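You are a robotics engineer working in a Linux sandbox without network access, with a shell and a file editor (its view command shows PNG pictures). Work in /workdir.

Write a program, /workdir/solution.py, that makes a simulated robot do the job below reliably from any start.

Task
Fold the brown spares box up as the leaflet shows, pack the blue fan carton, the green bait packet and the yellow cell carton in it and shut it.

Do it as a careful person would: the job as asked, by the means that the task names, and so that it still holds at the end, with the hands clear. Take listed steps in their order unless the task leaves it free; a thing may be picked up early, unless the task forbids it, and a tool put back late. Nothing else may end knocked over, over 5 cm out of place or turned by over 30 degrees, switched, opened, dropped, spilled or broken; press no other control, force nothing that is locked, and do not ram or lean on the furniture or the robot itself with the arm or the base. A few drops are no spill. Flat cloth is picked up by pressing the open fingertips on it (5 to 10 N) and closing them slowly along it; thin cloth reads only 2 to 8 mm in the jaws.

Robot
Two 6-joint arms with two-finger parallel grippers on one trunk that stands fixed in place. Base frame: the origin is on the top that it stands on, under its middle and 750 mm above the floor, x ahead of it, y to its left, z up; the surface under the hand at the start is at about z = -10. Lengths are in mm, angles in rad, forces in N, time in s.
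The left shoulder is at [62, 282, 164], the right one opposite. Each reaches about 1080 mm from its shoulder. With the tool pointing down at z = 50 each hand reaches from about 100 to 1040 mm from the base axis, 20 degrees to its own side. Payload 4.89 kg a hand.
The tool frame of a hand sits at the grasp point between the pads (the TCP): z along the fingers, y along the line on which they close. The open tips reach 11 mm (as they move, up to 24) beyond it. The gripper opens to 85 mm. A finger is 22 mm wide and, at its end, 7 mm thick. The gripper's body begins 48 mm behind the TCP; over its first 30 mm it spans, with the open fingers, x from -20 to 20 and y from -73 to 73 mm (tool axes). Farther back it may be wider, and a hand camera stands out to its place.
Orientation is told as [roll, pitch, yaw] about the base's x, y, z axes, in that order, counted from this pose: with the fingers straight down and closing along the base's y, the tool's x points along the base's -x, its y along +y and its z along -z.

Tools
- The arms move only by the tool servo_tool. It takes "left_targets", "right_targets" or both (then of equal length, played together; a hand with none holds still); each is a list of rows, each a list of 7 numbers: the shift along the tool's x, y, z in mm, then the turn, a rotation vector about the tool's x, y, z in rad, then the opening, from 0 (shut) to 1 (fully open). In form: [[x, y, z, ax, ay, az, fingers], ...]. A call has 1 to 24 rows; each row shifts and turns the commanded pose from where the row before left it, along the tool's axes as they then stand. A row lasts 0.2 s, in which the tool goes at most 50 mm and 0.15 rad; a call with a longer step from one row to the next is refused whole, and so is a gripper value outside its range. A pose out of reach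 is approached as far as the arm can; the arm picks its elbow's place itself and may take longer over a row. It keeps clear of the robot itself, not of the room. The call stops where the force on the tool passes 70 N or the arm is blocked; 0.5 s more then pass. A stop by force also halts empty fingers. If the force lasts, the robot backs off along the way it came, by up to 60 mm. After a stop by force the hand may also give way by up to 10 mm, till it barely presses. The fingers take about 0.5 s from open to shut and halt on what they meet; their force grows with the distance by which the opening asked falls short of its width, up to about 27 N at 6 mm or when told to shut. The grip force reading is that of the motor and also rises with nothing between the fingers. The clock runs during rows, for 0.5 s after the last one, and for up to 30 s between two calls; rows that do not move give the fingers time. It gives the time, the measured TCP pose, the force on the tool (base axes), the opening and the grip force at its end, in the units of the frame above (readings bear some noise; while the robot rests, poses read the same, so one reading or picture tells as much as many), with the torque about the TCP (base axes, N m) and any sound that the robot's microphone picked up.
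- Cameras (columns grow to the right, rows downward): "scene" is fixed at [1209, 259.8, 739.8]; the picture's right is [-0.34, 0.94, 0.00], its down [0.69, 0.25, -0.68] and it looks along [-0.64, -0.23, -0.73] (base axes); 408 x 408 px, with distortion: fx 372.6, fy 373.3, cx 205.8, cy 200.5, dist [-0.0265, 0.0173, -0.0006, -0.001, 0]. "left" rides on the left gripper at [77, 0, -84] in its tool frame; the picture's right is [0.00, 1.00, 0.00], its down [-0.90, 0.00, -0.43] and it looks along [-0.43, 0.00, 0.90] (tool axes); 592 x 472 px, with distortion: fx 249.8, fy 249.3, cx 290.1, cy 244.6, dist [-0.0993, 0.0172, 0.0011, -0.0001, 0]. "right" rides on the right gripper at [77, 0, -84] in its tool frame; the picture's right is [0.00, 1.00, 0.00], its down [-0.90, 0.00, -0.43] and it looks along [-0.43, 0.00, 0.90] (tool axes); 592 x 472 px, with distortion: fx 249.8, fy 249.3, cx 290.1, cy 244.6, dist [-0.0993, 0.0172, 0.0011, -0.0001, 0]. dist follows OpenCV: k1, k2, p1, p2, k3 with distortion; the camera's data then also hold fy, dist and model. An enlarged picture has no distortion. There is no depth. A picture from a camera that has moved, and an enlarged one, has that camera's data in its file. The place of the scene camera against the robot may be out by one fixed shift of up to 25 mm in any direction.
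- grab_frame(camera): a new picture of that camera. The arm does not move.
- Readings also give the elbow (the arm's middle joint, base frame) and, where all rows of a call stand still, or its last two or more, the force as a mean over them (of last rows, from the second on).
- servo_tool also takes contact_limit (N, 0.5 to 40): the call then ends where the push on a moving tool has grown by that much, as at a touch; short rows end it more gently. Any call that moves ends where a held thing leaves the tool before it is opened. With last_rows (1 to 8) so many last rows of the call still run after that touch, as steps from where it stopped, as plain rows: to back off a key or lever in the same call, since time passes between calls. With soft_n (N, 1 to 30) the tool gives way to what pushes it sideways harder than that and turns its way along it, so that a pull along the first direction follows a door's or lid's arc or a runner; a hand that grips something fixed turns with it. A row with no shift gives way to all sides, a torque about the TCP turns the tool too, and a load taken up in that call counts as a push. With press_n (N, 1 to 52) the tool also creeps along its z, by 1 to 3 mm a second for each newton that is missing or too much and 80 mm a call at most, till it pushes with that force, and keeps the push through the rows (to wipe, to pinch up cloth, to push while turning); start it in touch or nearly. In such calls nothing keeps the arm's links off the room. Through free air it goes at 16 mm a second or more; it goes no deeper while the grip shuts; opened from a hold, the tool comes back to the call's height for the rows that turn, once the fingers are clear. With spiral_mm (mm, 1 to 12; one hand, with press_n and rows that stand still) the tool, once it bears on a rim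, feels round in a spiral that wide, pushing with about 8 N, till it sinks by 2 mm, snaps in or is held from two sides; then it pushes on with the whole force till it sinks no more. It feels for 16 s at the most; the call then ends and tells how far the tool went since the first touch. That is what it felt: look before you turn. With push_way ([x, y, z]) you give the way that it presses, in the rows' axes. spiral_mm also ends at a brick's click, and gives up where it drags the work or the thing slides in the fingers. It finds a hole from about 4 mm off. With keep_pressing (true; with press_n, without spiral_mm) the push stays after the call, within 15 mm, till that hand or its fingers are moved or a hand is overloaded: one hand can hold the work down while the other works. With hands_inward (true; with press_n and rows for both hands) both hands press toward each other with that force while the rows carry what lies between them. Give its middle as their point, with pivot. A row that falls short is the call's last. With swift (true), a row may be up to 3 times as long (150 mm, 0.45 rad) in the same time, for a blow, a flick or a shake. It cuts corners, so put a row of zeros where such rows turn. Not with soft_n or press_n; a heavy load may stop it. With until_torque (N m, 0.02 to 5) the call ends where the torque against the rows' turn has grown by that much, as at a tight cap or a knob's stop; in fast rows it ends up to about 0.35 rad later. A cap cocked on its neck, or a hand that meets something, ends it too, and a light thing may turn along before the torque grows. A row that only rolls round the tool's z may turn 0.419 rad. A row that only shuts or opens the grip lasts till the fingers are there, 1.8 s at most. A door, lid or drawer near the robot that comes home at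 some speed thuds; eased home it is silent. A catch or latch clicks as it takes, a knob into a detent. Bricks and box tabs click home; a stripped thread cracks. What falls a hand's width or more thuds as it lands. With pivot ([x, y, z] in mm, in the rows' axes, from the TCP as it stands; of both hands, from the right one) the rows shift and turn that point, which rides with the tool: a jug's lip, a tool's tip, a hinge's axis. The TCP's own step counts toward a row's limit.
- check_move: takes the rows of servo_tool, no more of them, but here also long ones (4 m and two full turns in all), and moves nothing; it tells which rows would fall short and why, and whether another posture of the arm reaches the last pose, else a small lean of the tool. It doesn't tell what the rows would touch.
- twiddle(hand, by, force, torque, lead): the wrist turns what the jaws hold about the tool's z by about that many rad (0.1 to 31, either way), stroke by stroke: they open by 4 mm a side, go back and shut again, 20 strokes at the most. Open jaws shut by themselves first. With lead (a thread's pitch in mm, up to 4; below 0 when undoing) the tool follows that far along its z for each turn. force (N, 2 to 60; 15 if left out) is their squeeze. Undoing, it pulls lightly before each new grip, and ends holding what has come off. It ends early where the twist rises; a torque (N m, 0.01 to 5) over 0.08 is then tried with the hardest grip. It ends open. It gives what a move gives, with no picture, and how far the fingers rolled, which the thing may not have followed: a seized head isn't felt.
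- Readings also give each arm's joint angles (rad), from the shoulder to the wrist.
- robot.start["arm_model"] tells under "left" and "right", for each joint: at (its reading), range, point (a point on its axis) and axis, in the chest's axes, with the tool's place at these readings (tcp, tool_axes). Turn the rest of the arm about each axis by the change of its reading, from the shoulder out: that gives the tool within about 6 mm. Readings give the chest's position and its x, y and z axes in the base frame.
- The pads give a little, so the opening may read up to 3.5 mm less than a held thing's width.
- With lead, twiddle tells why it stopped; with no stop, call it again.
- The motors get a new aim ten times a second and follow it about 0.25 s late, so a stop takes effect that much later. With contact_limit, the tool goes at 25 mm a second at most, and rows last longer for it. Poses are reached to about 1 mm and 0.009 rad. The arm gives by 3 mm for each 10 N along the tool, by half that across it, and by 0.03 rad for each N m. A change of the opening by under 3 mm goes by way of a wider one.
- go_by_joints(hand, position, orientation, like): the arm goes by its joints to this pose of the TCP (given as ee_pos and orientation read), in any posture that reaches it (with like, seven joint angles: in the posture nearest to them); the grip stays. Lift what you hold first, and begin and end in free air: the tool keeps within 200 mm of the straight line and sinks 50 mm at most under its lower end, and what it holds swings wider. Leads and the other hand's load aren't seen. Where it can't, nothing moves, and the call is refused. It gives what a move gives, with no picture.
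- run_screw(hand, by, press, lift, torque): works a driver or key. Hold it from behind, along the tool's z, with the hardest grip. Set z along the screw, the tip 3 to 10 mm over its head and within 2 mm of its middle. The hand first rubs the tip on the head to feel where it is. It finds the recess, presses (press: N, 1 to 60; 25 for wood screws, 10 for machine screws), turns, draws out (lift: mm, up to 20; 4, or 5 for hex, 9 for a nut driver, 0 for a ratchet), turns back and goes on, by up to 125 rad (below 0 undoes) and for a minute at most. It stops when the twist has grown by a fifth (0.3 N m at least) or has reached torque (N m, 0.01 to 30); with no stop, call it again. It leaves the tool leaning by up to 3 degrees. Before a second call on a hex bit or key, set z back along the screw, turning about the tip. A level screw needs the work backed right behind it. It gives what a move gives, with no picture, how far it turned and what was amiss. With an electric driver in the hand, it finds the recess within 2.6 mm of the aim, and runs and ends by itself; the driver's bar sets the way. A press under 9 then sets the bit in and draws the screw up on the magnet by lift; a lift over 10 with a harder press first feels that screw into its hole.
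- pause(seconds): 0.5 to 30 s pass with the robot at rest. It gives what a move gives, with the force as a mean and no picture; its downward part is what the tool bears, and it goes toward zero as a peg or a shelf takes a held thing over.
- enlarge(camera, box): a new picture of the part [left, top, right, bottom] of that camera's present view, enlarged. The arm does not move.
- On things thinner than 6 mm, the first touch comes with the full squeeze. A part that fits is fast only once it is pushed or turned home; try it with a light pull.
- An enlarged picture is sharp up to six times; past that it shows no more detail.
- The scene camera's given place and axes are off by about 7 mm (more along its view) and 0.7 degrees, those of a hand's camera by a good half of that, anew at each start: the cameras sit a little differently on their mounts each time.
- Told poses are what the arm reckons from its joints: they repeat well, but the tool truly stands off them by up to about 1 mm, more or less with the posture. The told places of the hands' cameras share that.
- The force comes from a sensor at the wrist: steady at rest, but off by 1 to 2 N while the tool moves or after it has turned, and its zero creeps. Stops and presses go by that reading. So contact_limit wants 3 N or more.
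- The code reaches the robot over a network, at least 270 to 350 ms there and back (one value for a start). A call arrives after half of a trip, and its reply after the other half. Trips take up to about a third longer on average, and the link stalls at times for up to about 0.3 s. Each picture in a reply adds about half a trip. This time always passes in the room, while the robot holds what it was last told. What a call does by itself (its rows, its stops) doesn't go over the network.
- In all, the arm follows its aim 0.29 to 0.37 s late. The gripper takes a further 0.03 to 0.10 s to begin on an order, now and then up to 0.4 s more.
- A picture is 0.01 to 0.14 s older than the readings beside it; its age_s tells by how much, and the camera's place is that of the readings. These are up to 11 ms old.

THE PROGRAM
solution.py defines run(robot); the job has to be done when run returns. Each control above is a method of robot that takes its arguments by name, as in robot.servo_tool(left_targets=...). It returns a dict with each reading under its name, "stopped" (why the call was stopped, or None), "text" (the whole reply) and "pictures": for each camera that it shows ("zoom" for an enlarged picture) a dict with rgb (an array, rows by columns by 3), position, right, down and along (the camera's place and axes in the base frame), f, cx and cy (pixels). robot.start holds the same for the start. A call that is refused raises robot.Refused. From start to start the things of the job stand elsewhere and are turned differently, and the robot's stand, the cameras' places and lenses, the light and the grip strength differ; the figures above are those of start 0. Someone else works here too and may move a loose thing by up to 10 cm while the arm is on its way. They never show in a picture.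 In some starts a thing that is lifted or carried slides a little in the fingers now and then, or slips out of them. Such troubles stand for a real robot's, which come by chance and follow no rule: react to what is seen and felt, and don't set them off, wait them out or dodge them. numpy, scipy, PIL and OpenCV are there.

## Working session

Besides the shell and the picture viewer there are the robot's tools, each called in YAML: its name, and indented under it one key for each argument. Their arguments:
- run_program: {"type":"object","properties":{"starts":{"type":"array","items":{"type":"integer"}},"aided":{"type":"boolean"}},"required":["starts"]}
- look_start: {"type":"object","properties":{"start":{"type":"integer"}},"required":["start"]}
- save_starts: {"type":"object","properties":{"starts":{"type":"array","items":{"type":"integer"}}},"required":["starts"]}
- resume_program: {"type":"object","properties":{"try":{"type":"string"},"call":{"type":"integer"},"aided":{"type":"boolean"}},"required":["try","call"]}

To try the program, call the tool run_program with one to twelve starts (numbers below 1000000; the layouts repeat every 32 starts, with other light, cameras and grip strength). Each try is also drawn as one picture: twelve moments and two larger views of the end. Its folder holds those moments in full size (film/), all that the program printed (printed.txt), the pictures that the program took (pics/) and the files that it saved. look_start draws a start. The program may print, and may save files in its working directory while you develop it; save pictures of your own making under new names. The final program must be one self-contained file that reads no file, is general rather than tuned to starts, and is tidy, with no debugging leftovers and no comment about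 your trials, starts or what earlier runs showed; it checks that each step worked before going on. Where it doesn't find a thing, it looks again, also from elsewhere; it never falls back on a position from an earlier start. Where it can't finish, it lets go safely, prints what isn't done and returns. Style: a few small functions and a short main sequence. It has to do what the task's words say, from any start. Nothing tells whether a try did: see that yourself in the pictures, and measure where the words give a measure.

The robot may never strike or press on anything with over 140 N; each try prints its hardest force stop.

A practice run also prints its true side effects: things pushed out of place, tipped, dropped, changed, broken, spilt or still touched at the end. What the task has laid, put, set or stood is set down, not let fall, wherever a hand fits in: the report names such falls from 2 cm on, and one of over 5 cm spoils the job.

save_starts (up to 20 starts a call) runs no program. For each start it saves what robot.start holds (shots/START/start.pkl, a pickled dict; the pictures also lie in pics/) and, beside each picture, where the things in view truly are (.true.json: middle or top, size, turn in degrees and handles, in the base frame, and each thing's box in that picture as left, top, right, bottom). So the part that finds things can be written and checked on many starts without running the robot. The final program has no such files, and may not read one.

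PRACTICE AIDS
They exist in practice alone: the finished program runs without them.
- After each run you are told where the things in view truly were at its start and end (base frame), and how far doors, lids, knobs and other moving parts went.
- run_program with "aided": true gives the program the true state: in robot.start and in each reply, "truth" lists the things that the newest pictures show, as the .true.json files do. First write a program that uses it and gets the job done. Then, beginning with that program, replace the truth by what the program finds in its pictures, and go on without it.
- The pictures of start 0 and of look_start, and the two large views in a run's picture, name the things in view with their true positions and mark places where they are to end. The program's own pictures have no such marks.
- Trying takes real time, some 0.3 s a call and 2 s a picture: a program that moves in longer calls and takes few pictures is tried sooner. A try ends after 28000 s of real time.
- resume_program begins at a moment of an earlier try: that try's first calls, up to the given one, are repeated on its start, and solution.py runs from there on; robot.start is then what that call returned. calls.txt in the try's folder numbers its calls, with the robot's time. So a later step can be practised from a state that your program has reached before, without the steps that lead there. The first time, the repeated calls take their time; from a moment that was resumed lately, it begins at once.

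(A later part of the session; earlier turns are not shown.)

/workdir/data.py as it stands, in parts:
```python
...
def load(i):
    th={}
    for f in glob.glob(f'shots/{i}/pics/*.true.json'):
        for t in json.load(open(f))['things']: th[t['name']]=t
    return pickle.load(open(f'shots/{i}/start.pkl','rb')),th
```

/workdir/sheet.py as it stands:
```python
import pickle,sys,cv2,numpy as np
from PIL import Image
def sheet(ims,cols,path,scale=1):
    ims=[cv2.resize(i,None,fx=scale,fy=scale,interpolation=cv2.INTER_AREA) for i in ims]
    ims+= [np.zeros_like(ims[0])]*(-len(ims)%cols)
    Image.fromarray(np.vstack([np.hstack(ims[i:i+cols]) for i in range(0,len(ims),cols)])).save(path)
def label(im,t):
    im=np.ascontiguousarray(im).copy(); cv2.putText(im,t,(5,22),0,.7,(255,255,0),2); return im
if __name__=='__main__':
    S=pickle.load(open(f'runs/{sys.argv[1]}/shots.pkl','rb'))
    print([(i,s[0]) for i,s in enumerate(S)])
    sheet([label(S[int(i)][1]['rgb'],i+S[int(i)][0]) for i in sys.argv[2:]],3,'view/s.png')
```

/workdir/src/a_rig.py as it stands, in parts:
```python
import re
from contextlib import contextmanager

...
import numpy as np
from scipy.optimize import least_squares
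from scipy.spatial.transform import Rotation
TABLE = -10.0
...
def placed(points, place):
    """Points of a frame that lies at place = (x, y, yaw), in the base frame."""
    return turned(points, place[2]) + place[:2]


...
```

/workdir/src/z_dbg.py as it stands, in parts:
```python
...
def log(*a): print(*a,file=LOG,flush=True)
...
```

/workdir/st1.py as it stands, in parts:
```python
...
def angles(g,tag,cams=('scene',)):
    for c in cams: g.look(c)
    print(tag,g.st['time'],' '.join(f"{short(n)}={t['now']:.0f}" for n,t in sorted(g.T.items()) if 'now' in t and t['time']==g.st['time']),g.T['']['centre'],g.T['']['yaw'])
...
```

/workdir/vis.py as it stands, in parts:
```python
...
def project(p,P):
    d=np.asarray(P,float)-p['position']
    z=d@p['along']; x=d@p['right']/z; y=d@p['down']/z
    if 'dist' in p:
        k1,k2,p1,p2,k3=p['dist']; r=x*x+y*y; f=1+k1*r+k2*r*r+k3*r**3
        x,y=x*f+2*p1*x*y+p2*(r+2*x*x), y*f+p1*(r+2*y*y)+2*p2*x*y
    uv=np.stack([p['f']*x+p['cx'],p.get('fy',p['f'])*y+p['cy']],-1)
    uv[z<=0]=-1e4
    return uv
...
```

run_program:
  starts: [8,16,28]
  aided: true

```text
start 8: the program ran to its end; ended at 59 s after 20 calls; force stops 0; side effects: none; picture: runs/049_start8/film.png
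truly, at the start (base frame, mm): brown spares box middle [839.0, -50.0, -8.0], turned 29.0 degrees; blue fan carton middle [384.0, 54.0, 11.0], turned -89.0 degrees; brown spares box inside top [838.0, -49.0, -7.0], turned 29.0 degrees; green bait packet middle [468.0, 60.0, 11.0], turned -86.0 degrees; yellow cell carton middle [553.0, 66.0, 12.0], turned -82.0 degrees; narrow parts board middle [468.0, 60.0, -4.0], turned -86.0 degrees; brown spares box lid flap middle [722.0, 157.0, -8.0], turned to 0.0 degrees (shut 90.0, open 0.0); brown spares box left lid wing middle [676.0, 49.0, -8.0], turned to 0.0 degrees (shut 90.0, open 0.0); box leaflet middle [781.0, -366.0, 123.0], turned -162.0 degrees; brown spares box left side middle [748.0, -101.0, -8.0], turned to -0.0 degrees (shut 90.0, open 0.0); brown spares box left back ear middle [707.0, -28.0, -8.0], turned to 0.0 degrees (shut 90.0, open 0.0); brown spares box lid middle [759.0, 92.0, -8.0], turned to -0.0 degrees (shut 90.0, open 0.0); brown spares box left front ear middle [790.0, -177.0, -8.0], turned to -0.0 degrees (shut 90.0, open 0.0)
truly, at the end (base frame, mm): brown spares box middle [818.0, 118.0, -8.0], turned 29.0 degrees; blue fan carton middle [384.0, 54.0, 11.0], turned -89.0 degrees; brown spares box inside top [818.0, 120.0, -7.0], turned 29.0 degrees; green bait packet middle [468.0, 60.0, 11.0], turned -86.0 degrees; yellow cell carton middle [553.0, 66.0, 12.0], turned -82.0 degrees; brown spares box wall top middle [872.0, 22.0, -8.0], turned to -0.0 degrees (shut 90.0, open 0.0); brown spares box front wall middle [859.0, 45.0, -8.0], turned to 0.1 degrees (shut 90.0, open 0.0); brown spares box inner wall middle [884.0, 0.0, -8.0], turned to -0.0 degrees (shut 90.0, open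 0.0); brown spares box right front ear middle [951.0, 93.0, -8.0], turned to 0.2 degrees (shut 90.0, open 0.0); brown spares box left front ear middle [770.0, -8.0, -8.0], turned to 0.3 degrees (shut 90.0, open 0.0); brown spares box right side middle [909.0, 169.0, -8.0], turned to 0.3 degrees (shut 90.0, open 0.0); brown spares box left side middle [727.0, 68.0, -8.0], turned to 0.3 degrees (shut 90.0, open 0.0); brown spares box back wall middle [777.0, 192.0, -8.0], turned to 0.1 degrees (shut 90.0, open 0.0); brown spares box right back ear middle [868.0, 242.0, -8.0], turned to 0.2 degrees (shut 90.0, open 0.0); brown spares box left back ear middle [687.0, 141.0, -8.0], turned to 0.2 degrees (shut 90.0, open 0.0); brown spares box lid middle [739.0, 261.0, -8.0], turned to -0.2 degrees (shut 90.0, open 0.0)
truly, parts that move: brown spares box lid flap turns from 90 (shut) to 0 (open) degrees: 0 at the start, 0 to 0 on the way, 0 at the end; brown spares box left lid wing turns from 90 (shut) to 0 (open) degrees: 0 at the start, 0 to 0.2 on the way, 0.2 at the end; brown spares box left side turns from 90 (shut) to 0 (open) degrees: -0 at the start, -0 to 0.3 on the way, 0.3 at the end; brown spares box left back ear turns from 90 (shut) to 0 (open) degrees: 0 at the start, 0 to 0.2 on the way, 0.2 at the end; brown spares box lid turns from 90 (shut) to 0 (open) degrees: -0 at the start, -0.2 to -0 on the way, -0.2 at the end; brown spares box left front ear turns from 90 (shut) to 0 (open) degrees: -0 at the start, -0 to 0.3 on the way, 0.3 at the end; brown spares box back wall turns from 90 (shut) to 0 (open) degrees: -0 at the start, -0 to 0.1 on the way, 0.1 at the end; brown spares box right lid wing turns from 90 (shut) to 0 (open) degrees: 0 at the start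, 0 to 0.1 on the way, 0.1 at the end
UNFINISHED 20 stop ['left hand out of reach, approached as far as the arm can: row 1 (row 1: joint 3 at its end (1 is at the shoulder); short by 24.0 mm and 0.0 rad)']

start 16: the program ran to its end; ended at 854 s after 295 calls; force stops 0; side effects: none; picture: runs/049_start16/film.png
truly, at the start (base frame, mm): brown spares box middle [631.0, -118.0, -8.0], turned -84.0 degrees; blue fan carton middle [278.0, -32.0, 11.0], turned -76.0 degrees; brown spares box inside top [633.0, -118.0, -7.0], turned -84.0 degrees; green bait packet middle [359.0, -7.0, 11.0], turned -73.0 degrees; yellow cell carton middle [440.0, 18.0, 12.0], turned -69.0 degrees; box leaflet middle [740.0, -359.0, 123.0], turned -169.0 degrees; brown spares box right front ear middle [556.0, -231.0, -8.0], turned to -0.0 degrees (shut 90.0, open 0.0); brown spares box right side middle [643.0, -222.0, -8.0], turned to -0.0 degrees (shut 90.0, open 0.0); brown spares box left side middle [620.0, -15.0, -8.0], turned to -0.0 degrees (shut 90.0, open 0.0); brown spares box left back ear middle [703.0, -6.0, -8.0], turned to 0.0 degrees (shut 90.0, open 0.0); brown spares box left front ear middle [534.0, -24.0, -8.0], turned to -0.0 degrees (shut 90.0, open 0.0); brown spares box front wall middle [548.0, -127.0, -8.0], turned to -0.0 degrees (shut 90.0, open 0.0); brown spares box right back ear middle [726.0, -212.0, -8.0], turned to 0.0 degrees (shut 90.0, open 0.0); brown spares box wall top middle [522.0, -130.0, -8.0], turned to -0.0 degrees (shut 90.0, open 0.0); brown spares box inner wall middle [497.0, -133.0, -8.0], turned to 0.0 degrees (shut 90.0, open 0.0); brown spares box left lid wing middle [786.0, -7.0, -8.0], turned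 to 0.0 degrees (shut 90.0, open 0.0)
truly, at the end (base frame, mm): brown spares box inside top [725.0, 120.0, -7.0], turned -19.0 degrees; yellow cell carton middle [588.0, 166.0, 0.0], turned -108.0 degrees; brown spares box back wall middle [745.0, 178.0, 14.0], turned to 87.2 degrees (shut 90.0, open 0.0); brown spares box left back ear middle [690.0, 192.0, 14.0], turned to 89.4 degrees (shut 90.0, open 0.0); brown spares box lid middle [727.0, 125.0, 37.0], turned to 92.5 degrees (shut 90.0, open 0.0); brown spares box left lid wing middle [655.0, 147.0, 20.0], turned to 97.0 degrees (shut 90.0, open 0.0); brown spares box right lid wing middle [797.0, 99.0, 20.0], turned to 97.0 degrees (shut 90.0, open 0.0); brown spares box wall top middle [706.0, 63.0, 37.0], turned to 87.3 degrees (shut 90.0, open 0.0); brown spares box left side middle [647.0, 145.0, 14.0], turned to 89.8 degrees (shut 90.0, open 0.0); brown spares box right side middle [802.0, 92.0, 14.0], turned to 89.7 degrees (shut 90.0, open 0.0); brown spares box lid flap middle [708.0, 71.0, 19.0], turned to 85.5 degrees (shut 90.0, open 0.0); brown spares box front wall middle [705.0, 60.0, 14.0], turned to 89.4 degrees (shut 90.0, open 0.0); brown spares box inner wall middle [707.0, 66.0, 15.0], turned to 93.3 degrees (shut 90.0, open 0.0); narrow parts board middle [359.0, -7.0, -4.0], turned -73.0 degrees; box leaflet middle [740.0, -359.0, 123.0], turned -169.0 degrees
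truly, parts that move: brown spares box right front ear turns from 90 (shut) to 0 (open) degrees: -0 at the start, -33.5 to 134.7 on the way, 89.6 at the end; brown spares box right side turns from 90 (shut) to 0 (open) degrees: -0 at the start, -0 to 147.9 on the way, 89.7 at the end; brown spares box left side turns from 90 (shut) to 0 (open) degrees: -0 at the start, -0 to 149.7 on the way, 89.8 at the end; brown spares box left back ear turns from 90 (shut) to 0 (open) degrees: 0 at the start, -41.2 to 156.6 on the way, 89.4 at the end; brown spares box left front ear turns from 90 (shut) to 0 (open) degrees: -0 at the start, -41.2 to 136.8 on the way, 89.6 at the end; brown spares box front wall turns from 90 (shut) to 0 (open) degrees: -0 at the start, -0.1 to 90.5 on the way, 89.4 at the end; brown spares box right back ear turns from 90 (shut) to 0 (open) degrees: 0 at the start, -33.5 to 156.7 on the way, 89.4 at the end; brown spares box wall top turns from 90 (shut) to 0 (open) degrees: -0 at the start, -0 to 98.4 on the way, 87.3 at the end

start 28: the program ran to its end; ended at 850 s after 295 calls; force stops 0; side effects: none; picture: runs/049_start28/film.png
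truly, at the start (base frame, mm): brown spares box middle [765.0, 37.0, -8.0], turned 171.0 degrees; blue fan carton middle [306.0, 3.0, 11.0], turned -84.0 degrees; brown spares box inside top [765.0, 35.0, -7.0], turned 171.0 degrees; green bait packet middle [390.0, 17.0, 11.0], turned -81.0 degrees; yellow cell carton middle [474.0, 31.0, 12.0], turned -77.0 degrees; box leaflet middle [726.0, -358.0, 123.0], turned -164.0 degrees; brown spares box right lid wing middle [646.0, -112.0, -8.0], turned to 0.0 degrees (shut 90.0, open 0.0); brown spares box lid flap middle [727.0, -198.0, -8.0], turned to 0.0 degrees (shut 90.0, open 0.0); brown spares box lid middle [739.0, -124.0, -8.0], turned to -0.0 degrees (shut 90.0, open 0.0); brown spares box right back ear middle [649.0, -29.0, -8.0], turned to 0.0 degrees (shut 90.0, open 0.0); brown spares box right front ear middle [676.0, 139.0, -8.0], turned to -0.0 degrees (shut 90.0, open 0.0); brown spares box back wall middle [752.0, -46.0, -8.0], turned to -0.0 degrees (shut 90.0, open 0.0); brown spares box right side middle [662.0, 54.0, -8.0], turned to -0.0 degrees (shut 90.0, open 0.0); brown spares box left lid wing middle [831.0, -142.0, -8.0], turned to 0.0 degrees (shut 90.0, open 0.0); narrow parts board middle [390.0, 17.0, -4.0], turned -81.0 degrees; brown spares box left back ear middle [854.0, -62.0, -8.0], turned to 0.0 degrees (shut 90.0, open 0.0)
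truly, at the end (base frame, mm): brown spares box inside top [730.0, 133.0, -7.0], turned -18.0 degrees; yellow cell carton middle [431.0, 31.0, 12.0], turned -79.0 degrees; brown spares box back wall middle [749.0, 191.0, 14.0], turned to 87.1 degrees (shut 90.0, open 0.0); brown spares box lid middle [732.0, 138.0, 37.0], turned to 92.0 degrees (shut 90.0, open 0.0); brown spares box left back ear middle [695.0, 204.0, 14.0], turned to 89.4 degrees (shut 90.0, open 0.0); brown spares box right lid wing middle [803.0, 112.0, 21.0], turned to 95.2 degrees (shut 90.0, open 0.0); brown spares box left lid wing middle [659.0, 159.0, 21.0], turned to 95.2 degrees (shut 90.0, open 0.0); brown spares box right side middle [807.0, 106.0, 14.0], turned to 89.8 degrees (shut 90.0, open 0.0); brown spares box left side middle [652.0, 157.0, 14.0], turned to 89.8 degrees (shut 90.0, open 0.0); brown spares box wall top middle [712.0, 75.0, 37.0], turned to 84.8 degrees (shut 90.0, open 0.0); brown spares box lid flap middle [714.0, 83.0, 20.0], turned to 86.5 degrees (shut 90.0, open 0.0); brown spares box inner wall middle [713.0, 79.0, 15.0], turned to 95.1 degrees (shut 90.0, open 0.0); brown spares box front wall middle [711.0, 72.0, 14.0], turned to 89.4 degrees (shut 90.0, open 0.0); narrow parts board middle [390.0, 17.0, -4.0], turned -81.0 degrees; box leaflet middle [726.0, -358.0, 123.0], turned -164.0 degrees
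truly, parts that move: brown spares box right lid wing turns from 90 (shut) to 0 (open) degrees: 0 at the start, 0 to 163.2 on the way, 95.2 at the end; brown spares box lid flap turns from 90 (shut) to 0 (open) degrees: 0 at the start, 0 to 103.8 on the way, 86.5 at the end; brown spares box lid turns from 90 (shut) to 0 (open) degrees: -0 at the start, -0.5 to 92.3 on the way, 92 at the end; brown spares box right back ear turns from 90 (shut) to 0 (open) degrees: 0 at the start, -30.7 to 159.9 on the way, 89.4 at the end; brown spares box right front ear turns from 90 (shut) to 0 (open) degrees: -0 at the start, -30.7 to 136.9 on the way, 89.6 at the end; brown spares box back wall turns from 90 (shut) to 0 (open) degrees: -0 at the start, -0.2 to 90.7 on the way, 87.1 at the end; brown spares box right side turns from 90 (shut) to 0 (open) degrees: -0 at the start, -0 to 147.3 on the way, 89.8 at the end; brown spares box left lid wing turns from 90 (shut) to 0 (open) degrees: 0 at the start, 0 to 163 on the way, 95.2 at the end
```

```bash
cd /workdir && for s in 16 28; do echo; grep -E "heard|pinch|open|seat|item|down|carton|packet|press" runs/049_start$s/log.txt | sed 's/|.*//' | cut -c1-125; grep -B1 -A1 "left the tool" runs/049_start$s/log.txt | tail -n 8 | cut -c1-120;  done; python - <<'E'
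import pickle
for s in (16,28):
    for tag,p,T,t in pickle.load(open(f'/workdir/runs/049_start{s}/shots.pkl','rb'))[-12:]:
        print(s,tag,round(t),T['yellow cell carton']['centre'],round(T['yellow cell carton']['time']))
E
```

```text
129 pinch r(-0.4 -56.6 20.1) g10 F(4 8 -4) fw=90 wt=71 iw=109 
130 open r(-0.4 -58.4 22.0) g30 F(1 0 -1) fw=90 wt=79 iw=100 
  ! 133 ['heard: click, click']
133 seat r(0.3 -58.8 48.5) g0 F(1 0 8) fw=89 wt=81 iw=98 
134 seat r(0.3 -58.7 48.2) g0 F(-2 0 14) fw=90 wt=81 iw=98 
135 seat r(0.3 -58.7 48.0) g0 F(-1 1 21) fw=89 wt=83 iw=96 
137 seated r(-0.7 -58.5 69.6) g0 F(1 -0 -2) fw=89 wt=84 iw=95 
223 item l(-0.5 0.3 19.3) g53 F(-0 0 -3)  
228 down l(-35.2 -14.4 9.9) g53 F(-0 0 -1)  
229 open l(-35.2 -14.5 8.5) g59 F(-0 0 0)  
236 item l(0.3 0.1 19.3) g55 F(-1 1 -2)  
241 down l(26.8 25.9 9.6) g55 F(0 1 -3)  
242 open l(26.9 26.0 8.1) g61 F(1 1 -2)  
250 item l(-0.3 0.0 19.8) g46 F(-0 1 -3)  
256 down l(33.2 -19.6 9.4) g36 F(0 1 -3)  
257 open l(32.9 -19.6 9.9) g51 F(0 1 -3)  
blue fan carton [-39.1 -12.4] 6.0 [-7.0, 11.0]
green bait packet [26.9 26.2] -90.0 [-7.0, 10.0]
yellow cell carton [-143.2   -4.9] -89.0 [-10.0, 10.0]
287 press r(-0.3 -50.5 49.0) g0 F(-3 -4 15) bw=87 l=92 lf=86 llw=97 rlw=97? lbe=89 rbe=89 fw=90 wt=87 
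124  r(0.2 -45.4 40.2) g35 F(-0 -2 2) fw=86 wt=92 iw=7 ls=90 rs=90 lfe=89 rfe=89 | 728 130 -9 -19 0
  ! 125 ['stopped in row 3 (right hand): the held thing left the tool; the commanded pose is now the measured one']
126  r(0.4 -45.5 33.5) g34 F(0 2 5) fw=90 wt=98 iw=14 ls=90 rs=90 lfe=90 rfe=90 | 728 130 -9 -19 0
--
250 item l(-0.3 0.0 19.8) g46 F(-0 1 -3)  | 725 124 -8 -19 0
  ! 252 ['stopped in row 14 (left hand): the held thing left the tool; the commanded pose is now the measured one']
256 down l(33.2 -19.6 9.4) g36 F(0 1 -3)  | 725 124 -8 -19 0

129 pinch r(0.2 -57.4 20.6) g9 F(3 5 -2) fw=90 wt=71 iw=109 
130 open r(0.0 -58.8 23.1) g30 F(0 -0 0) fw=90 wt=78 iw=100 
  ! 133 ['heard: click, click']
133 seat r(-0.0 -59.4 48.3) g0 F(-3 -1 8) fw=90 wt=81 iw=98 
134 seat r(0.0 -59.2 48.1) g0 F(-4 -1 13) fw=90 wt=81 iw=98 
135 seat r(0.1 -59.3 47.9) g0 F(-4 0 21) fw=89 wt=83 iw=96 
137 seated r(0.2 -59.0 70.9) g0 F(0 -1 -0) fw=89 wt=83 iw=96 
223 item l(0.1 0.3 19.5) g53 F(-3 0 -2)  
228 down l(-35.3 -15.2 10.6) g53 F(-0 1 -1)  
229 open l(-35.0 -15.3 8.8) g59 F(-0 1 -0)  
236 item l(-0.4 -0.1 19.8) g55 F(-2 1 -1)  
241 down l(27.1 25.7 10.8) g55 F(-1 2 -1)  
242 open l(26.8 25.8 9.1) g61 F(-1 2 -1)  
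250 item l(2.5 -0.7 30.3) g39 F(-1 -7 30)  
255 down l(33.3 -20.3 8.9) g36 F(-0 3 -1)  
256 open l(33.2 -20.3 9.2) g51 F(-1 3 -1)  
blue fan carton [-39.7 -10.5] 2.0 [-7.0, 11.0]
green bait packet [27.3 25.3] -90.0 [-7.0, 10.0]
yellow cell carton [-248.7 -184. ] -60.0 [2.0, 22.0]
287 press r(1.7 -55.2 48.0) g0 F(-3 -13 10) bw=87 l=92 lf=87 llw=96 rlw=97? lbe=89 rbe=89 fw=90 wt=84 
--
126  r(0.9 -46.5 28.2) g33 F(1 -1 7) fw=88 wt=98 iw=28 ls=90 rs=90 lfe=90 rfe=90 | 729 127 -9 -20 0
  ! 127 ['stopped in row 2 (right hand): the held thing left the tool; the commanded pose is now the measured one']
128  r(0.4 -49.7 22.0) g26 F(1 2 2) fw=88 wt=98 iw=48 ls=90 rs=90 lfe=90 rfe=90 | 729 127 -9 -20 0
--
285 tuck r(0.7 -61.4 48.1) g0 F(-2 -3 8)  | 727 123 -8 -19 0
  ! 286 ['stopped in row 11 (left hand): the held thing left the tool; the commanded pose is now the measured one']
287 press r(1.7 -55.2 48.0) g0 F(-3 -13 10) bw=87 l=92 lf=87 llw=96 rlw=97? lbe=89 rbe=89 fw=90 wt=84 | 729 127 -8 -18 0
16 items 652 [440.0, 18.0, 12.0] 652
16 blue fan carton 658 [440.0, 18.0, 12.0] 658
16 held blue fan carton 667 [440.0, 18.0, 12.0] 667
16 packed 679 [440.0, 18.0, 12.0] 679
16 green bait packet 685 [440.0, 18.0, 12.0] 685
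16 held green bait packet 695 [440.0, 18.0, 12.0] 695
16 packed 710 [440.0, 18.0, 12.0] 710
16 yellow cell carton 716 [440.0, 18.0, 12.0] 716
16 held yellow cell carton 727 [588.0, 166.0, 0.0] 727
16 packed 742 [588.0, 166.0, 0.0] 742
16 shutting 755 [588.0, 166.0, 0.0] 755
16 shut 822 [588.0, 166.0, 0.0] 822
28 items 652 [474.0, 31.0, 12.0] 652
28 blue fan carton 657 [474.0, 31.0, 12.0] 657
28 held blue fan carton 666 [474.0, 31.0, 12.0] 666
28 packed 678 [474.0, 31.0, 12.0] 678
28 green bait packet 684 [474.0, 31.0, 12.0] 684
28 held green bait packet 693 [474.0, 31.0, 12.0] 693
28 packed 708 [474.0, 31.0, 12.0] 708
28 yellow cell carton 714 [455.0, 31.0, 12.0] 714
28 held yellow cell carton 722 [431.0, 31.0, 12.0] 722
28 packed 737 [431.0, 31.0, 12.0] 737
28 shutting 750 [431.0, 31.0, 12.0] 750
28 shut 819 [431.0, 31.0, 12.0] 819
```

```bash
cd /workdir
cat > src/b_eye.py <<'E'


def blank_panels():
    """Each panel's parent and its outline on the flat blank, from one end of its crease to the other."""
    def mirrored(*half):
        return [*half, *[(-x, y) for x, y in half[::-1]]]
    panels = {
        'base': (None, [*mirrored((81.5, -61.6), (81.5, 61.6)), (81.5, -61.6)]),
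        'front wall': ('base', mirrored((82.5, -61.6), (82.5, -106.6))),
        'wall top': ('front wall', mirrored((79, -106.6), (79, -113.4))),
        'inner wall': ('wall top', mirrored((79, -113.4), (76, -155), (61, -155), (60, -158), (29, -158), (28, -155))),
        'back wall': ('base', mirrored((82.5, 61.6), (82.5, 106.5))),
        'lid': ('back wall', mirrored((77, 106.5), (77, 219.8))),
        'flap': ('lid', mirrored((72, 219.8), (60, 256)))}
    for s, side in SIDES.items():
        for name, parent, outline in (
                ('side', 'base', [(81.5, -58.3), (126.5, -58.3), (126.5, 58.3), (81.5, 58.3)]),
                ('front ear', side + ' side', [(84, -58.3), (84, -115.3), (114.5, -115.3), (124.5, -96), (124.5, -58.3)]),
                ('back ear', side + ' side', [(84, 58.3), (84, 109.3), (114.5, 109.3), (124.5, 90), (124.5, 58.3)]),
                ('wing', 'lid', [(77, 112), (89, 116.5), (104, 134.5), (114, 152.5), (114, 199), (77, 212)])):
            panels[f'{side} {name}'] = (parent, [(s * x, y) for x, y in outline])
    return {name: (parent, np.c_[outline, np.full(len(outline), CARD)]) for name, (parent, outline) in panels.items()}


SIDES = {1: 'right', -1: 'left'}
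CARD = 3.0
PANELS = blank_panels()


def box_outlines(angles):
    """The panels' outlines in the box's frame, with the creases bent by these angles."""
    moves, outlines = {None: (np.eye(3), np.zeros(3))}, {}
    for name, (parent, flat) in PANELS.items():
        turn, shift = moves[parent]
        if angles.get(name):
            crease = (flat[0] - flat[-1]) / np.linalg.norm(flat[0] - flat[-1])
            crease *= np.sign(np.cross(crease, flat[1] - flat[0])[2])
            bend = Rotation.from_rotvec(angles[name] * crease, degrees=True).as_matrix()
            turn, shift = turn @ bend, turn @ (flat[0] - bend @ flat[0]) + shift
        moves[name], outlines[name] = (turn, shift), flat @ turn.T + shift
    return outlines


def strokes(outline):
    """Cuts an outline into short pieces: an array of pieces by two ends by xyz."""
    ends = [np.linspace(a, b, 1 + int(np.linalg.norm(b - a) / 5.01)) for a, b in zip(outline, outline[1:])]
    return np.concatenate([np.stack([e[:-1], e[1:]], 1) for e in ends])


def in_sight(points, outlines, eye):
    """Which points no panel hides from the eye."""
    seen = np.ones(len(points), bool)
    for outline in outlines:
        axes = np.linalg.svd(outline - outline[0])[2]
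        corners, start, ends = ((p - outline[0]) @ axes.T for p in (outline, eye, points))
        crossing = start + (ends - start) * start[2] / (start[2] - ends[:, 2:] + 1e-9)
        sides = np.cross(np.roll(corners, -1, 0) - corners, crossing[:, None] - corners)[..., 2]
        seen &= ~((ends[:, 2] * np.sign(start[2]) < -2) & ((sides >= 0).all(1) | (sides <= 0).all(1)))
    return seen


class View:
    """A hand camera's picture laid out on the table around the camera, at one cell per mm."""
    REACH = 450

    def __init__(self, picture, mount):
        self.told_axes = np.array([picture[key] for key in ('right', 'down', 'along')])
        self.told_eye = np.array(picture['position']) - [0, 0, TABLE]
        self.mount = mount
        x, y = np.mgrid[-self.REACH:self.REACH, -self.REACH:self.REACH]
        rays = np.dstack([x, y, np.full(x.shape, -self.told_eye[2])]) @ self.told_axes.T
        u, v = (rays[..., i] / np.maximum(rays[..., 2], 1) for i in (0, 1))
        (k1, k2, p1, p2, k3), r = picture['dist'], u * u + v * v
        bulge = 1 + k1 * r + k2 * r ** 2 + k3 * r ** 3
        column = picture['cx'] + picture['f'] * (u * bulge + 2 * p1 * u * v + p2 * (r + 2 * u * u))
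        row = picture['cy'] + picture['fy'] * (v * bulge + 2 * p2 * u * v + p1 * (r + 2 * v * v))
        column[r > 2.5] = -9
        self.rgb = cv2.remap(np.asarray(picture['rgb'], np.uint8), np.dstack([column, row]).astype('f4'), None, cv2.INTER_LINEAR)
        self.edges = self.edge_field()

    def edge_field(self):
        """Edges of brightness and of colour, as complex numbers at twice the edge's angle and at most 1 long."""
        red, green, blue = cv2.split(np.log(self.rgb.astype('f4') + 10))
        channels = cv2.GaussianBlur(cv2.merge([green, KRG * (red - green), KGB * (green - blue)]), (0, 0), SIG)
        across, along = np.gradient(channels, axis=(0, 1))
        field = ((along - 1j * across) ** 2).sum(2) / ((along ** 2 + across ** 2).sum(2) + EPS ** 2)
        card_like = cv2.erode((red - blue > 0.08).astype('u1'), np.ones((5, 5)))
        return field * card_like

    def cells(self, points, place):
        """Where points of a frame that lies at place show in the view."""
        rays = np.concatenate([placed(points[..., :2], place), points[..., 2:]], -1) - self.told_eye
        slant = Rotation.from_rotvec(self.mount[3:], degrees=True).as_matrix()
        rays = (rays @ self.told_axes.T - self.mount[:3]) @ slant @ self.told_axes
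        return self.REACH - rays[..., :2] * self.told_eye[2] / rays[..., 2:]

    def response(self, pieces, place, offsets=(0,)):
        """How well an edge runs along each piece at these offsets from it, the offset cells and the pieces' normals."""
        ends = self.cells(pieces, place)
        way = np.exp(1j * np.angle((ends[:, 1] - ends[:, 0]) @ [1, 1j]))
        normals = np.c_[-way.imag, way.real]
        cells = ends.mean(1) + np.multiply.outer(offsets, normals)
        return (map_coordinates(self.smooth, cells.T, order=1).T / way ** 2).real, cells, normals

    @cached_property
    def smooth(self):
        return gaussian_filter(self.edges, 1.5)

    def search(self, pieces, near, span=180):
        """The place within span of near, at any yaw, at which most of the pieces lie on edges."""
        coarse, steps = np.pad(gaussian_filter(self.edges, 3)[::4, ::4], 200), span // 4
        best = (-np.inf, None)
        for yaw in np.arange(-180, 180, 1.5):
            _, cells, normals = self.response(pieces, np.r_[near[:2], yaw])
            score = -sum((coarse[i - steps:i + steps, j - steps:j + steps] / complex(*normal) ** 2).real
                         for (i, j), normal in zip((cells[0] / 4 + 200.5).astype(int), normals))
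            shift = 4 * (np.array(np.unravel_index(score.argmax(), score.shape)) - steps)
            best = max(best, (score.max(), (*(near[:2] + shift), yaw)))
        return np.array(best[1])


def fit(model, guess, doubt, widths=(8, 5, 3, 3)):
    """Adjusts the guess till the model's pieces lie on edges. Gives it and the mean edge strength under them.

    model(values) gives (view, pieces, place) for each view; doubt is how far each value may be off.
    """
    values = guess = np.array(guess, float)
    for width in widths:
        offsets, matches = np.arange(-width, width + 0.1, 0.25), []
        for view, pieces, place in model(values):
            strength, cells, normals = view.response(pieces, place, offsets)
            pick = (strength * (1 - 0.5 * (offsets[:, None] / width) ** 2)).argmax(0), np.arange(len(pieces))
            matches.append((cells[pick], normals * strength[pick].clip(0)[:, None]))

        def misses(values):
            across = [((view.cells(pieces.mean(1), place) - cells) * normals).sum(1)
                      for (view, pieces, place), (cells, normals) in zip(model(values), matches)]
            return np.concatenate([*across, (values - guess) / doubt])
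        values = least_squares(misses, values, loss='soft_l1', f_scale=0.5, x_scale=doubt, max_nfev=8).x
    return values, min(view.response(pieces, place)[0].mean() for view, pieces, place in model(values))


KRG, KGB, SIG, EPS = 3, 1.5, 1.2, 0.012
E
sed -i 's/^from contextlib import contextmanager/from contextlib import contextmanager\nfrom functools import cached_property/; s/^from scipy.optimize/from scipy.ndimage import gaussian_filter, map_coordinates\nfrom scipy.optimize/' src/a_rig.py
cat > eye.py <<'E'
import pickle,glob,time,sys
exec(open('/workdir/src/a_rig.py').read()+open('/workdir/src/b_eye.py').read())
from sheet import sheet,label
np.set_printoptions(suppress=True,precision=2,linewidth=200)
def shots(run): return pickle.load(open(f'/workdir/runs/{run}/shots.pkl','rb'))
def tplace(T,n=''): return np.array([*T[n]['centre'][:2],T[n]['yaw']])
def tangles(T): return {n.replace('lid flap','flap').replace('lid wing','wing'):t['now'] for n,t in T.items() if 'now' in t}
def overlay(v,pieces,place,c,R=290,s=1.5,base=None):
    im=v.rgb if base is None else base
    c0=v.cells(np.array([[*c,0.]]),place)[0].astype(int)-R
    im=np.pad(im,((400,400),(400,400),(0,0)))[c0[0]+400:c0[0]+400+2*R,c0[1]+400:c0[1]+400+2*R]
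    im=cv2.resize(im,None,fx=s,fy=s,interpolation=cv2.INTER_CUBIC)
    if pieces is not None:
        for p in (v.cells(pieces.mean(1),place)-c0+.5)*s: cv2.circle(im,(int(p[1]*16-8),int(p[0]*16-8)),12,(255,0,255),-1,cv2.LINE_AA,4)
    return im
E
cat > t2.py <<'E'
from eye import *
flat=np.concatenate([strokes(o) for o in box_outlines({}).values()]); print(len(flat))
ims=[]
for run in sys.argv[1:]:
    S=[s for s in shots(run) if s[0]=='survey']
    for k in range(0,len(S),3):
        t=time.time(); mount=np.zeros(6); V=[View(s[1],mount) for s in S[k:k+3]]; t1=time.time()
        p=V[0].search(flat,np.array([740,30])); t2=time.time()
        def model(x):
            mount[:]=x[3:]; return [(v,flat,x[:3]) for v in V]
        x,q=fit(model,np.r_[p,mount],np.r_[20,20,5,4,4,6,.6,.6,.6],(14,10,6,4,3,3))
        print(run,S[k][1]['hand'],p,x[:3]-tplace(S[k][2]),x[3:],round(q,2),np.array([t1-t,t2-t1,time.time()-t2]))
        ims+=[overlay(V[2],flat,x[:3],(0,49),230,1.9),overlay(V[2],None,x[:3],(0,49),230,1.9,np.dstack([(abs(V[2].smooth)*255).astype('u1')]*3))]
sheet(ims[:2]+ims[-2:],2,'view/s.png')
E
python t2.py 049_start8 049_start16 049_start28
```

```text
633
049_start8 left [844. -46.  30.] [-0.84  2.1  -0.16] [-0.04  0.9  13.93 -0.07 -0.02  0.44] 0.41 [0.46 4.86 0.2 ]
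049_start16 left [ 628. -110.  -84.] [ 0.86  1.68 -0.44] [ 4.56  2.96  0.25 -0.27  0.34  0.26] 0.33 [0.35 5.12 0.19]
049_start16 right [728.  58. -90.] [1.05 0.05 0.22] [ 1.16  3.59  2.13  0.46 -0.17  0.35] 0.39 [0.29 5.02 0.16]
049_start28 left [768.  42. 171.] [0.62 2.68 0.01] [-1.12  2.86  3.16 -0.19 -0.16 -0.07] 0.36 [0.26 5.06 0.18]
049_start28 right [736.  122.  172.5] [-1.99 -1.32  1.54] [-0.56 -2.77 -6.32 -0.28  0.19 -1.26] 0.36 [0.28 5.12 0.19]
```

View /workdir/view/s.png

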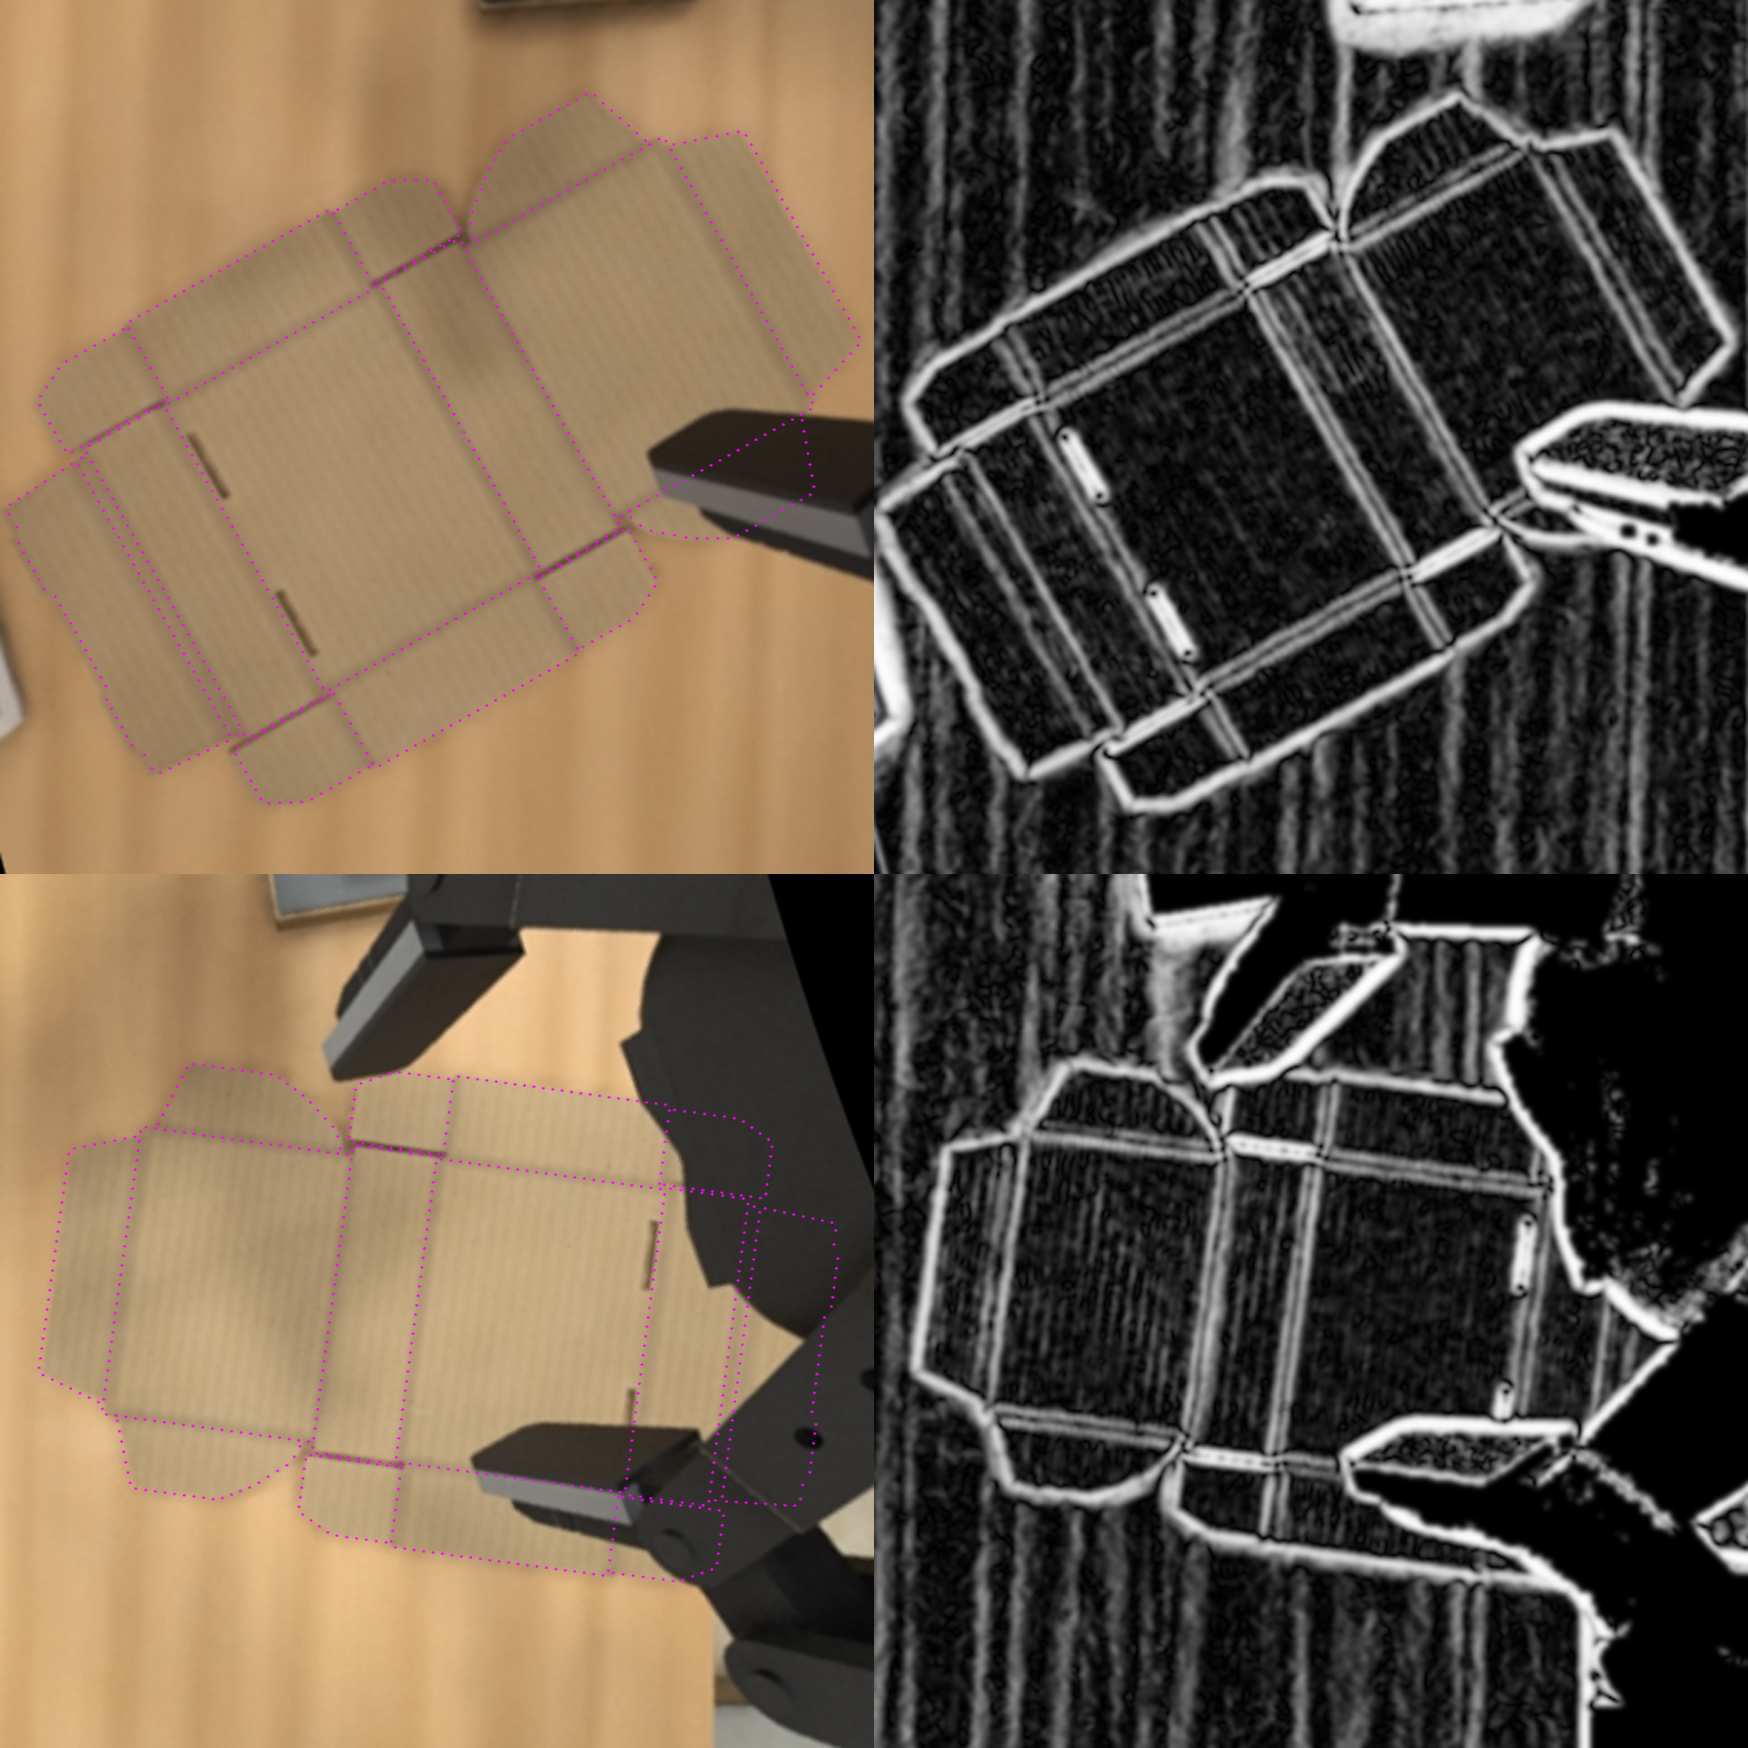

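```bash
cd /workdir && python - <<'E'
s=open('src/b_eye.py').read()
s=s.replace("""        field = ((along - 1j * across) ** 2).sum(2) / ((along ** 2 + across ** 2).sum(2) + EPS ** 2)
        card_like = cv2.erode((red - blue > 0.08).astype('u1'), np.ones((5, 5)))
        return field * card_like
""","""        return ((along - 1j * across) ** 2).sum(2) / ((along ** 2 + across ** 2).sum(2) + EPS ** 2)
""")
s=s.replace("""SIDES = {1: 'right', -1: 'left'}
CARD = 3.0
PANELS = blank_panels()


""","")
s=s.replace("""def in_sight(""","""def crease_under(point):
    for name, (_, flat) in PANELS.items():
        if sum(np.linalg.norm(flat[[0, -1]] - point, axis=1)) < np.linalg.norm(flat[0] - flat[-1]) + 0.1:
            return name


SIDES = {1: 'right', -1: 'left'}
CARD = 3.0
PANELS = blank_panels()
CREASES = {name: [crease_under(piece.mean(0)) for piece in strokes(flat)] for name, (_, flat) in PANELS.items()}


def box_pieces(angles):
    return np.concatenate([strokes(o)[[c is None or angles.get(c, 0) > 45 for c in CREASES[n]]] for n, o in box_outlines(angles).items()])


def in_sight(""")
s=s.replace("""        rays = (rays @ self.told_axes.T - self.mount[:3]) @ slant @ self.told_axes""","""        rays = (rays @ self.told_axes.T - self.mount[:3]) @ slant * [1, 1, 1 + self.mount[6] / 100] @ self.told_axes""").replace("self.mount[3:]","self.mount[3:6]")
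open('src/b_eye.py','w').write(s)
E
cat > t2.py <<'E'
from eye import *
flat=np.concatenate([box_pieces({})]+[strokes(np.array([[26*s,-55,3],[63*s,-55,3.]])) for s in (1,-1)]); print(len(flat))
ims=[];R=[]
for run in sys.argv[1:]:
    S=[s for s in shots(run) if s[0]=='survey']
    for k in range(0,len(S),3):
      for df in (1e-3,1):
        mount=np.zeros(7); V=[View(s[1],mount) for s in S[k:k+3]]
        p=tplace(S[k][2])+[4,4,1]
        def model(x):
            mount[:]=x[3:]; return [(v,flat,x[:3]) for v in V]
        x,q=fit(model,np.r_[p,mount],np.r_[20,20,5,4,4,6,.6,.6,.6,df],(14,10,6,4,3,3))
        off=np.arange(-4,4.01,.1); e=[]
        for v in V:
            st=v.response(flat,x[:3],off)[0]; r=np.where(st.max(0)>.4,off[st.argmax(0)],np.nan); R.append(r); e.append(np.nanmedian(abs(r)))
        print(run,S[k][1]['hand'],x[:3]-tplace(S[k][2]),x[3:],round(q,2),np.array(e))
R=np.nanmedian(R,0); d=flat[:,1]-flat[:,0]; d/=np.linalg.norm(d,axis=1)[:,None]; st=0
for i in range(1,len(flat)+1):
    if i==len(flat) or np.linalg.norm(d[i]-d[st])>.01 or np.linalg.norm(flat[i,0]-flat[i-1,1])>.1:
        m=np.nanmean(R[st:i])
        if abs(m)>.5 and i-st>1: print(flat[st,0,:2],flat[i-1,1,:2],np.array([-d[st,1],d[st,0]])*m)
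        st=i
E
python t2.py 049_start8 049_start16 049_start28
```

```text
350
049_start8 left [0.22 0.97 0.14] [-0.2   0.76 14.72 -0.08 -0.02  0.09  0.  ] 0.57 [0.7 0.8 0.7]
049_start8 left [0.18 0.9  0.11] [-0.1   0.71 15.15 -0.08 -0.04  0.12  0.15] 0.57 [0.7 0.7 0.7]
049_start16 left [1.06 0.42 0.09] [ 3.57  4.27  1.69 -0.03  0.57 -0.29 -0.  ] 0.42 [0.7 0.5 0.6]
049_start16 left [ 0.33  0.69 -0.1 ] [ 3.25  2.82 -4.76 -0.28  0.62 -0.05 -1.98] 0.43 [0.7 0.5 0.6]
049_start16 right [ 0.4  -0.04 -0.11] [-0.12  2.98  2.18  0.4   0.01  0.65  0.  ] 0.57 [0.8 0.6 0.7]
049_start16 right [ 0.48 -0.02 -0.13] [-0.03  3.13  2.72  0.43  0.    0.67  0.19] 0.57 [0.8 0.6 0.7]
049_start28 left [0.36 2.23 0.1 ] [-0.79  3.25  3.11 -0.13 -0.21 -0.17 -0.  ] 0.53 [1.  0.7 0.7]
049_start28 left [0.37 2.24 0.1 ] [-0.76  3.17  3.07 -0.14 -0.22 -0.17 -0.01] 0.53 [1.  0.7 0.7]
049_start28 right [-0.9   0.    0.94] [-2.34 -0.46 -5.31  0.12  0.45 -0.73 -0.  ] 0.45 [0.6 0.6 0.5]
049_start28 right [-0.88  0.01  0.91] [-2.07 -0.34 -6.05  0.13  0.41 -0.71 -0.24] 0.44 [0.6 0.6 0.6]
[ 82.5 -61.6] [  82.5 -106.6] [2.13 0.  ]
[ -82.5 -106.6] [-82.5 -61.6] [-2.3  0. ]
[  76. -155.] [  61. -155.] [-0.  -0.5]
[ -61. -155.] [ -76. -155.] [-0.   -0.85]
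[82.5 61.6] [ 82.5 106.5] [ 1.51 -0.  ]
[-82.5 106.5] [-82.5  61.6] [-0.52 -0.  ]
[  84.  -115.3] [ 114.5 -115.3] [ 0.   -1.19]
[ 84.  109.3] [114.5 109.3] [-0.   1.5]
[ 77. 112.] [ 89.  116.5] [-0.18  0.47]
[-84.  -58.3] [ -84.  -115.3] [-0.55 -0.  ]
[ -84.  -115.3] [-114.5 -115.3] [-0.   -0.94]
[-84.   58.3] [-84.  109.3] [ 0.84 -0.  ]
[-84.  109.3] [-114.5  109.3] [0.   1.18]
[ 26. -55.] [ 63. -55.] [-0.    2.25]
[-26. -55.] [-63. -55.] [0.   2.72]/workdir/t2.py:17: RuntimeWarning: All-NaN slice encountered
  R=np.nanmedian(R,0); d=flat[:,1]-flat[:,0]; d/=np.linalg.norm(d,axis=1)[:,None]; st=0
/workdir/t2.py:20: RuntimeWarning: Mean of empty slice
  m=np.nanmean(R[st:i])
```

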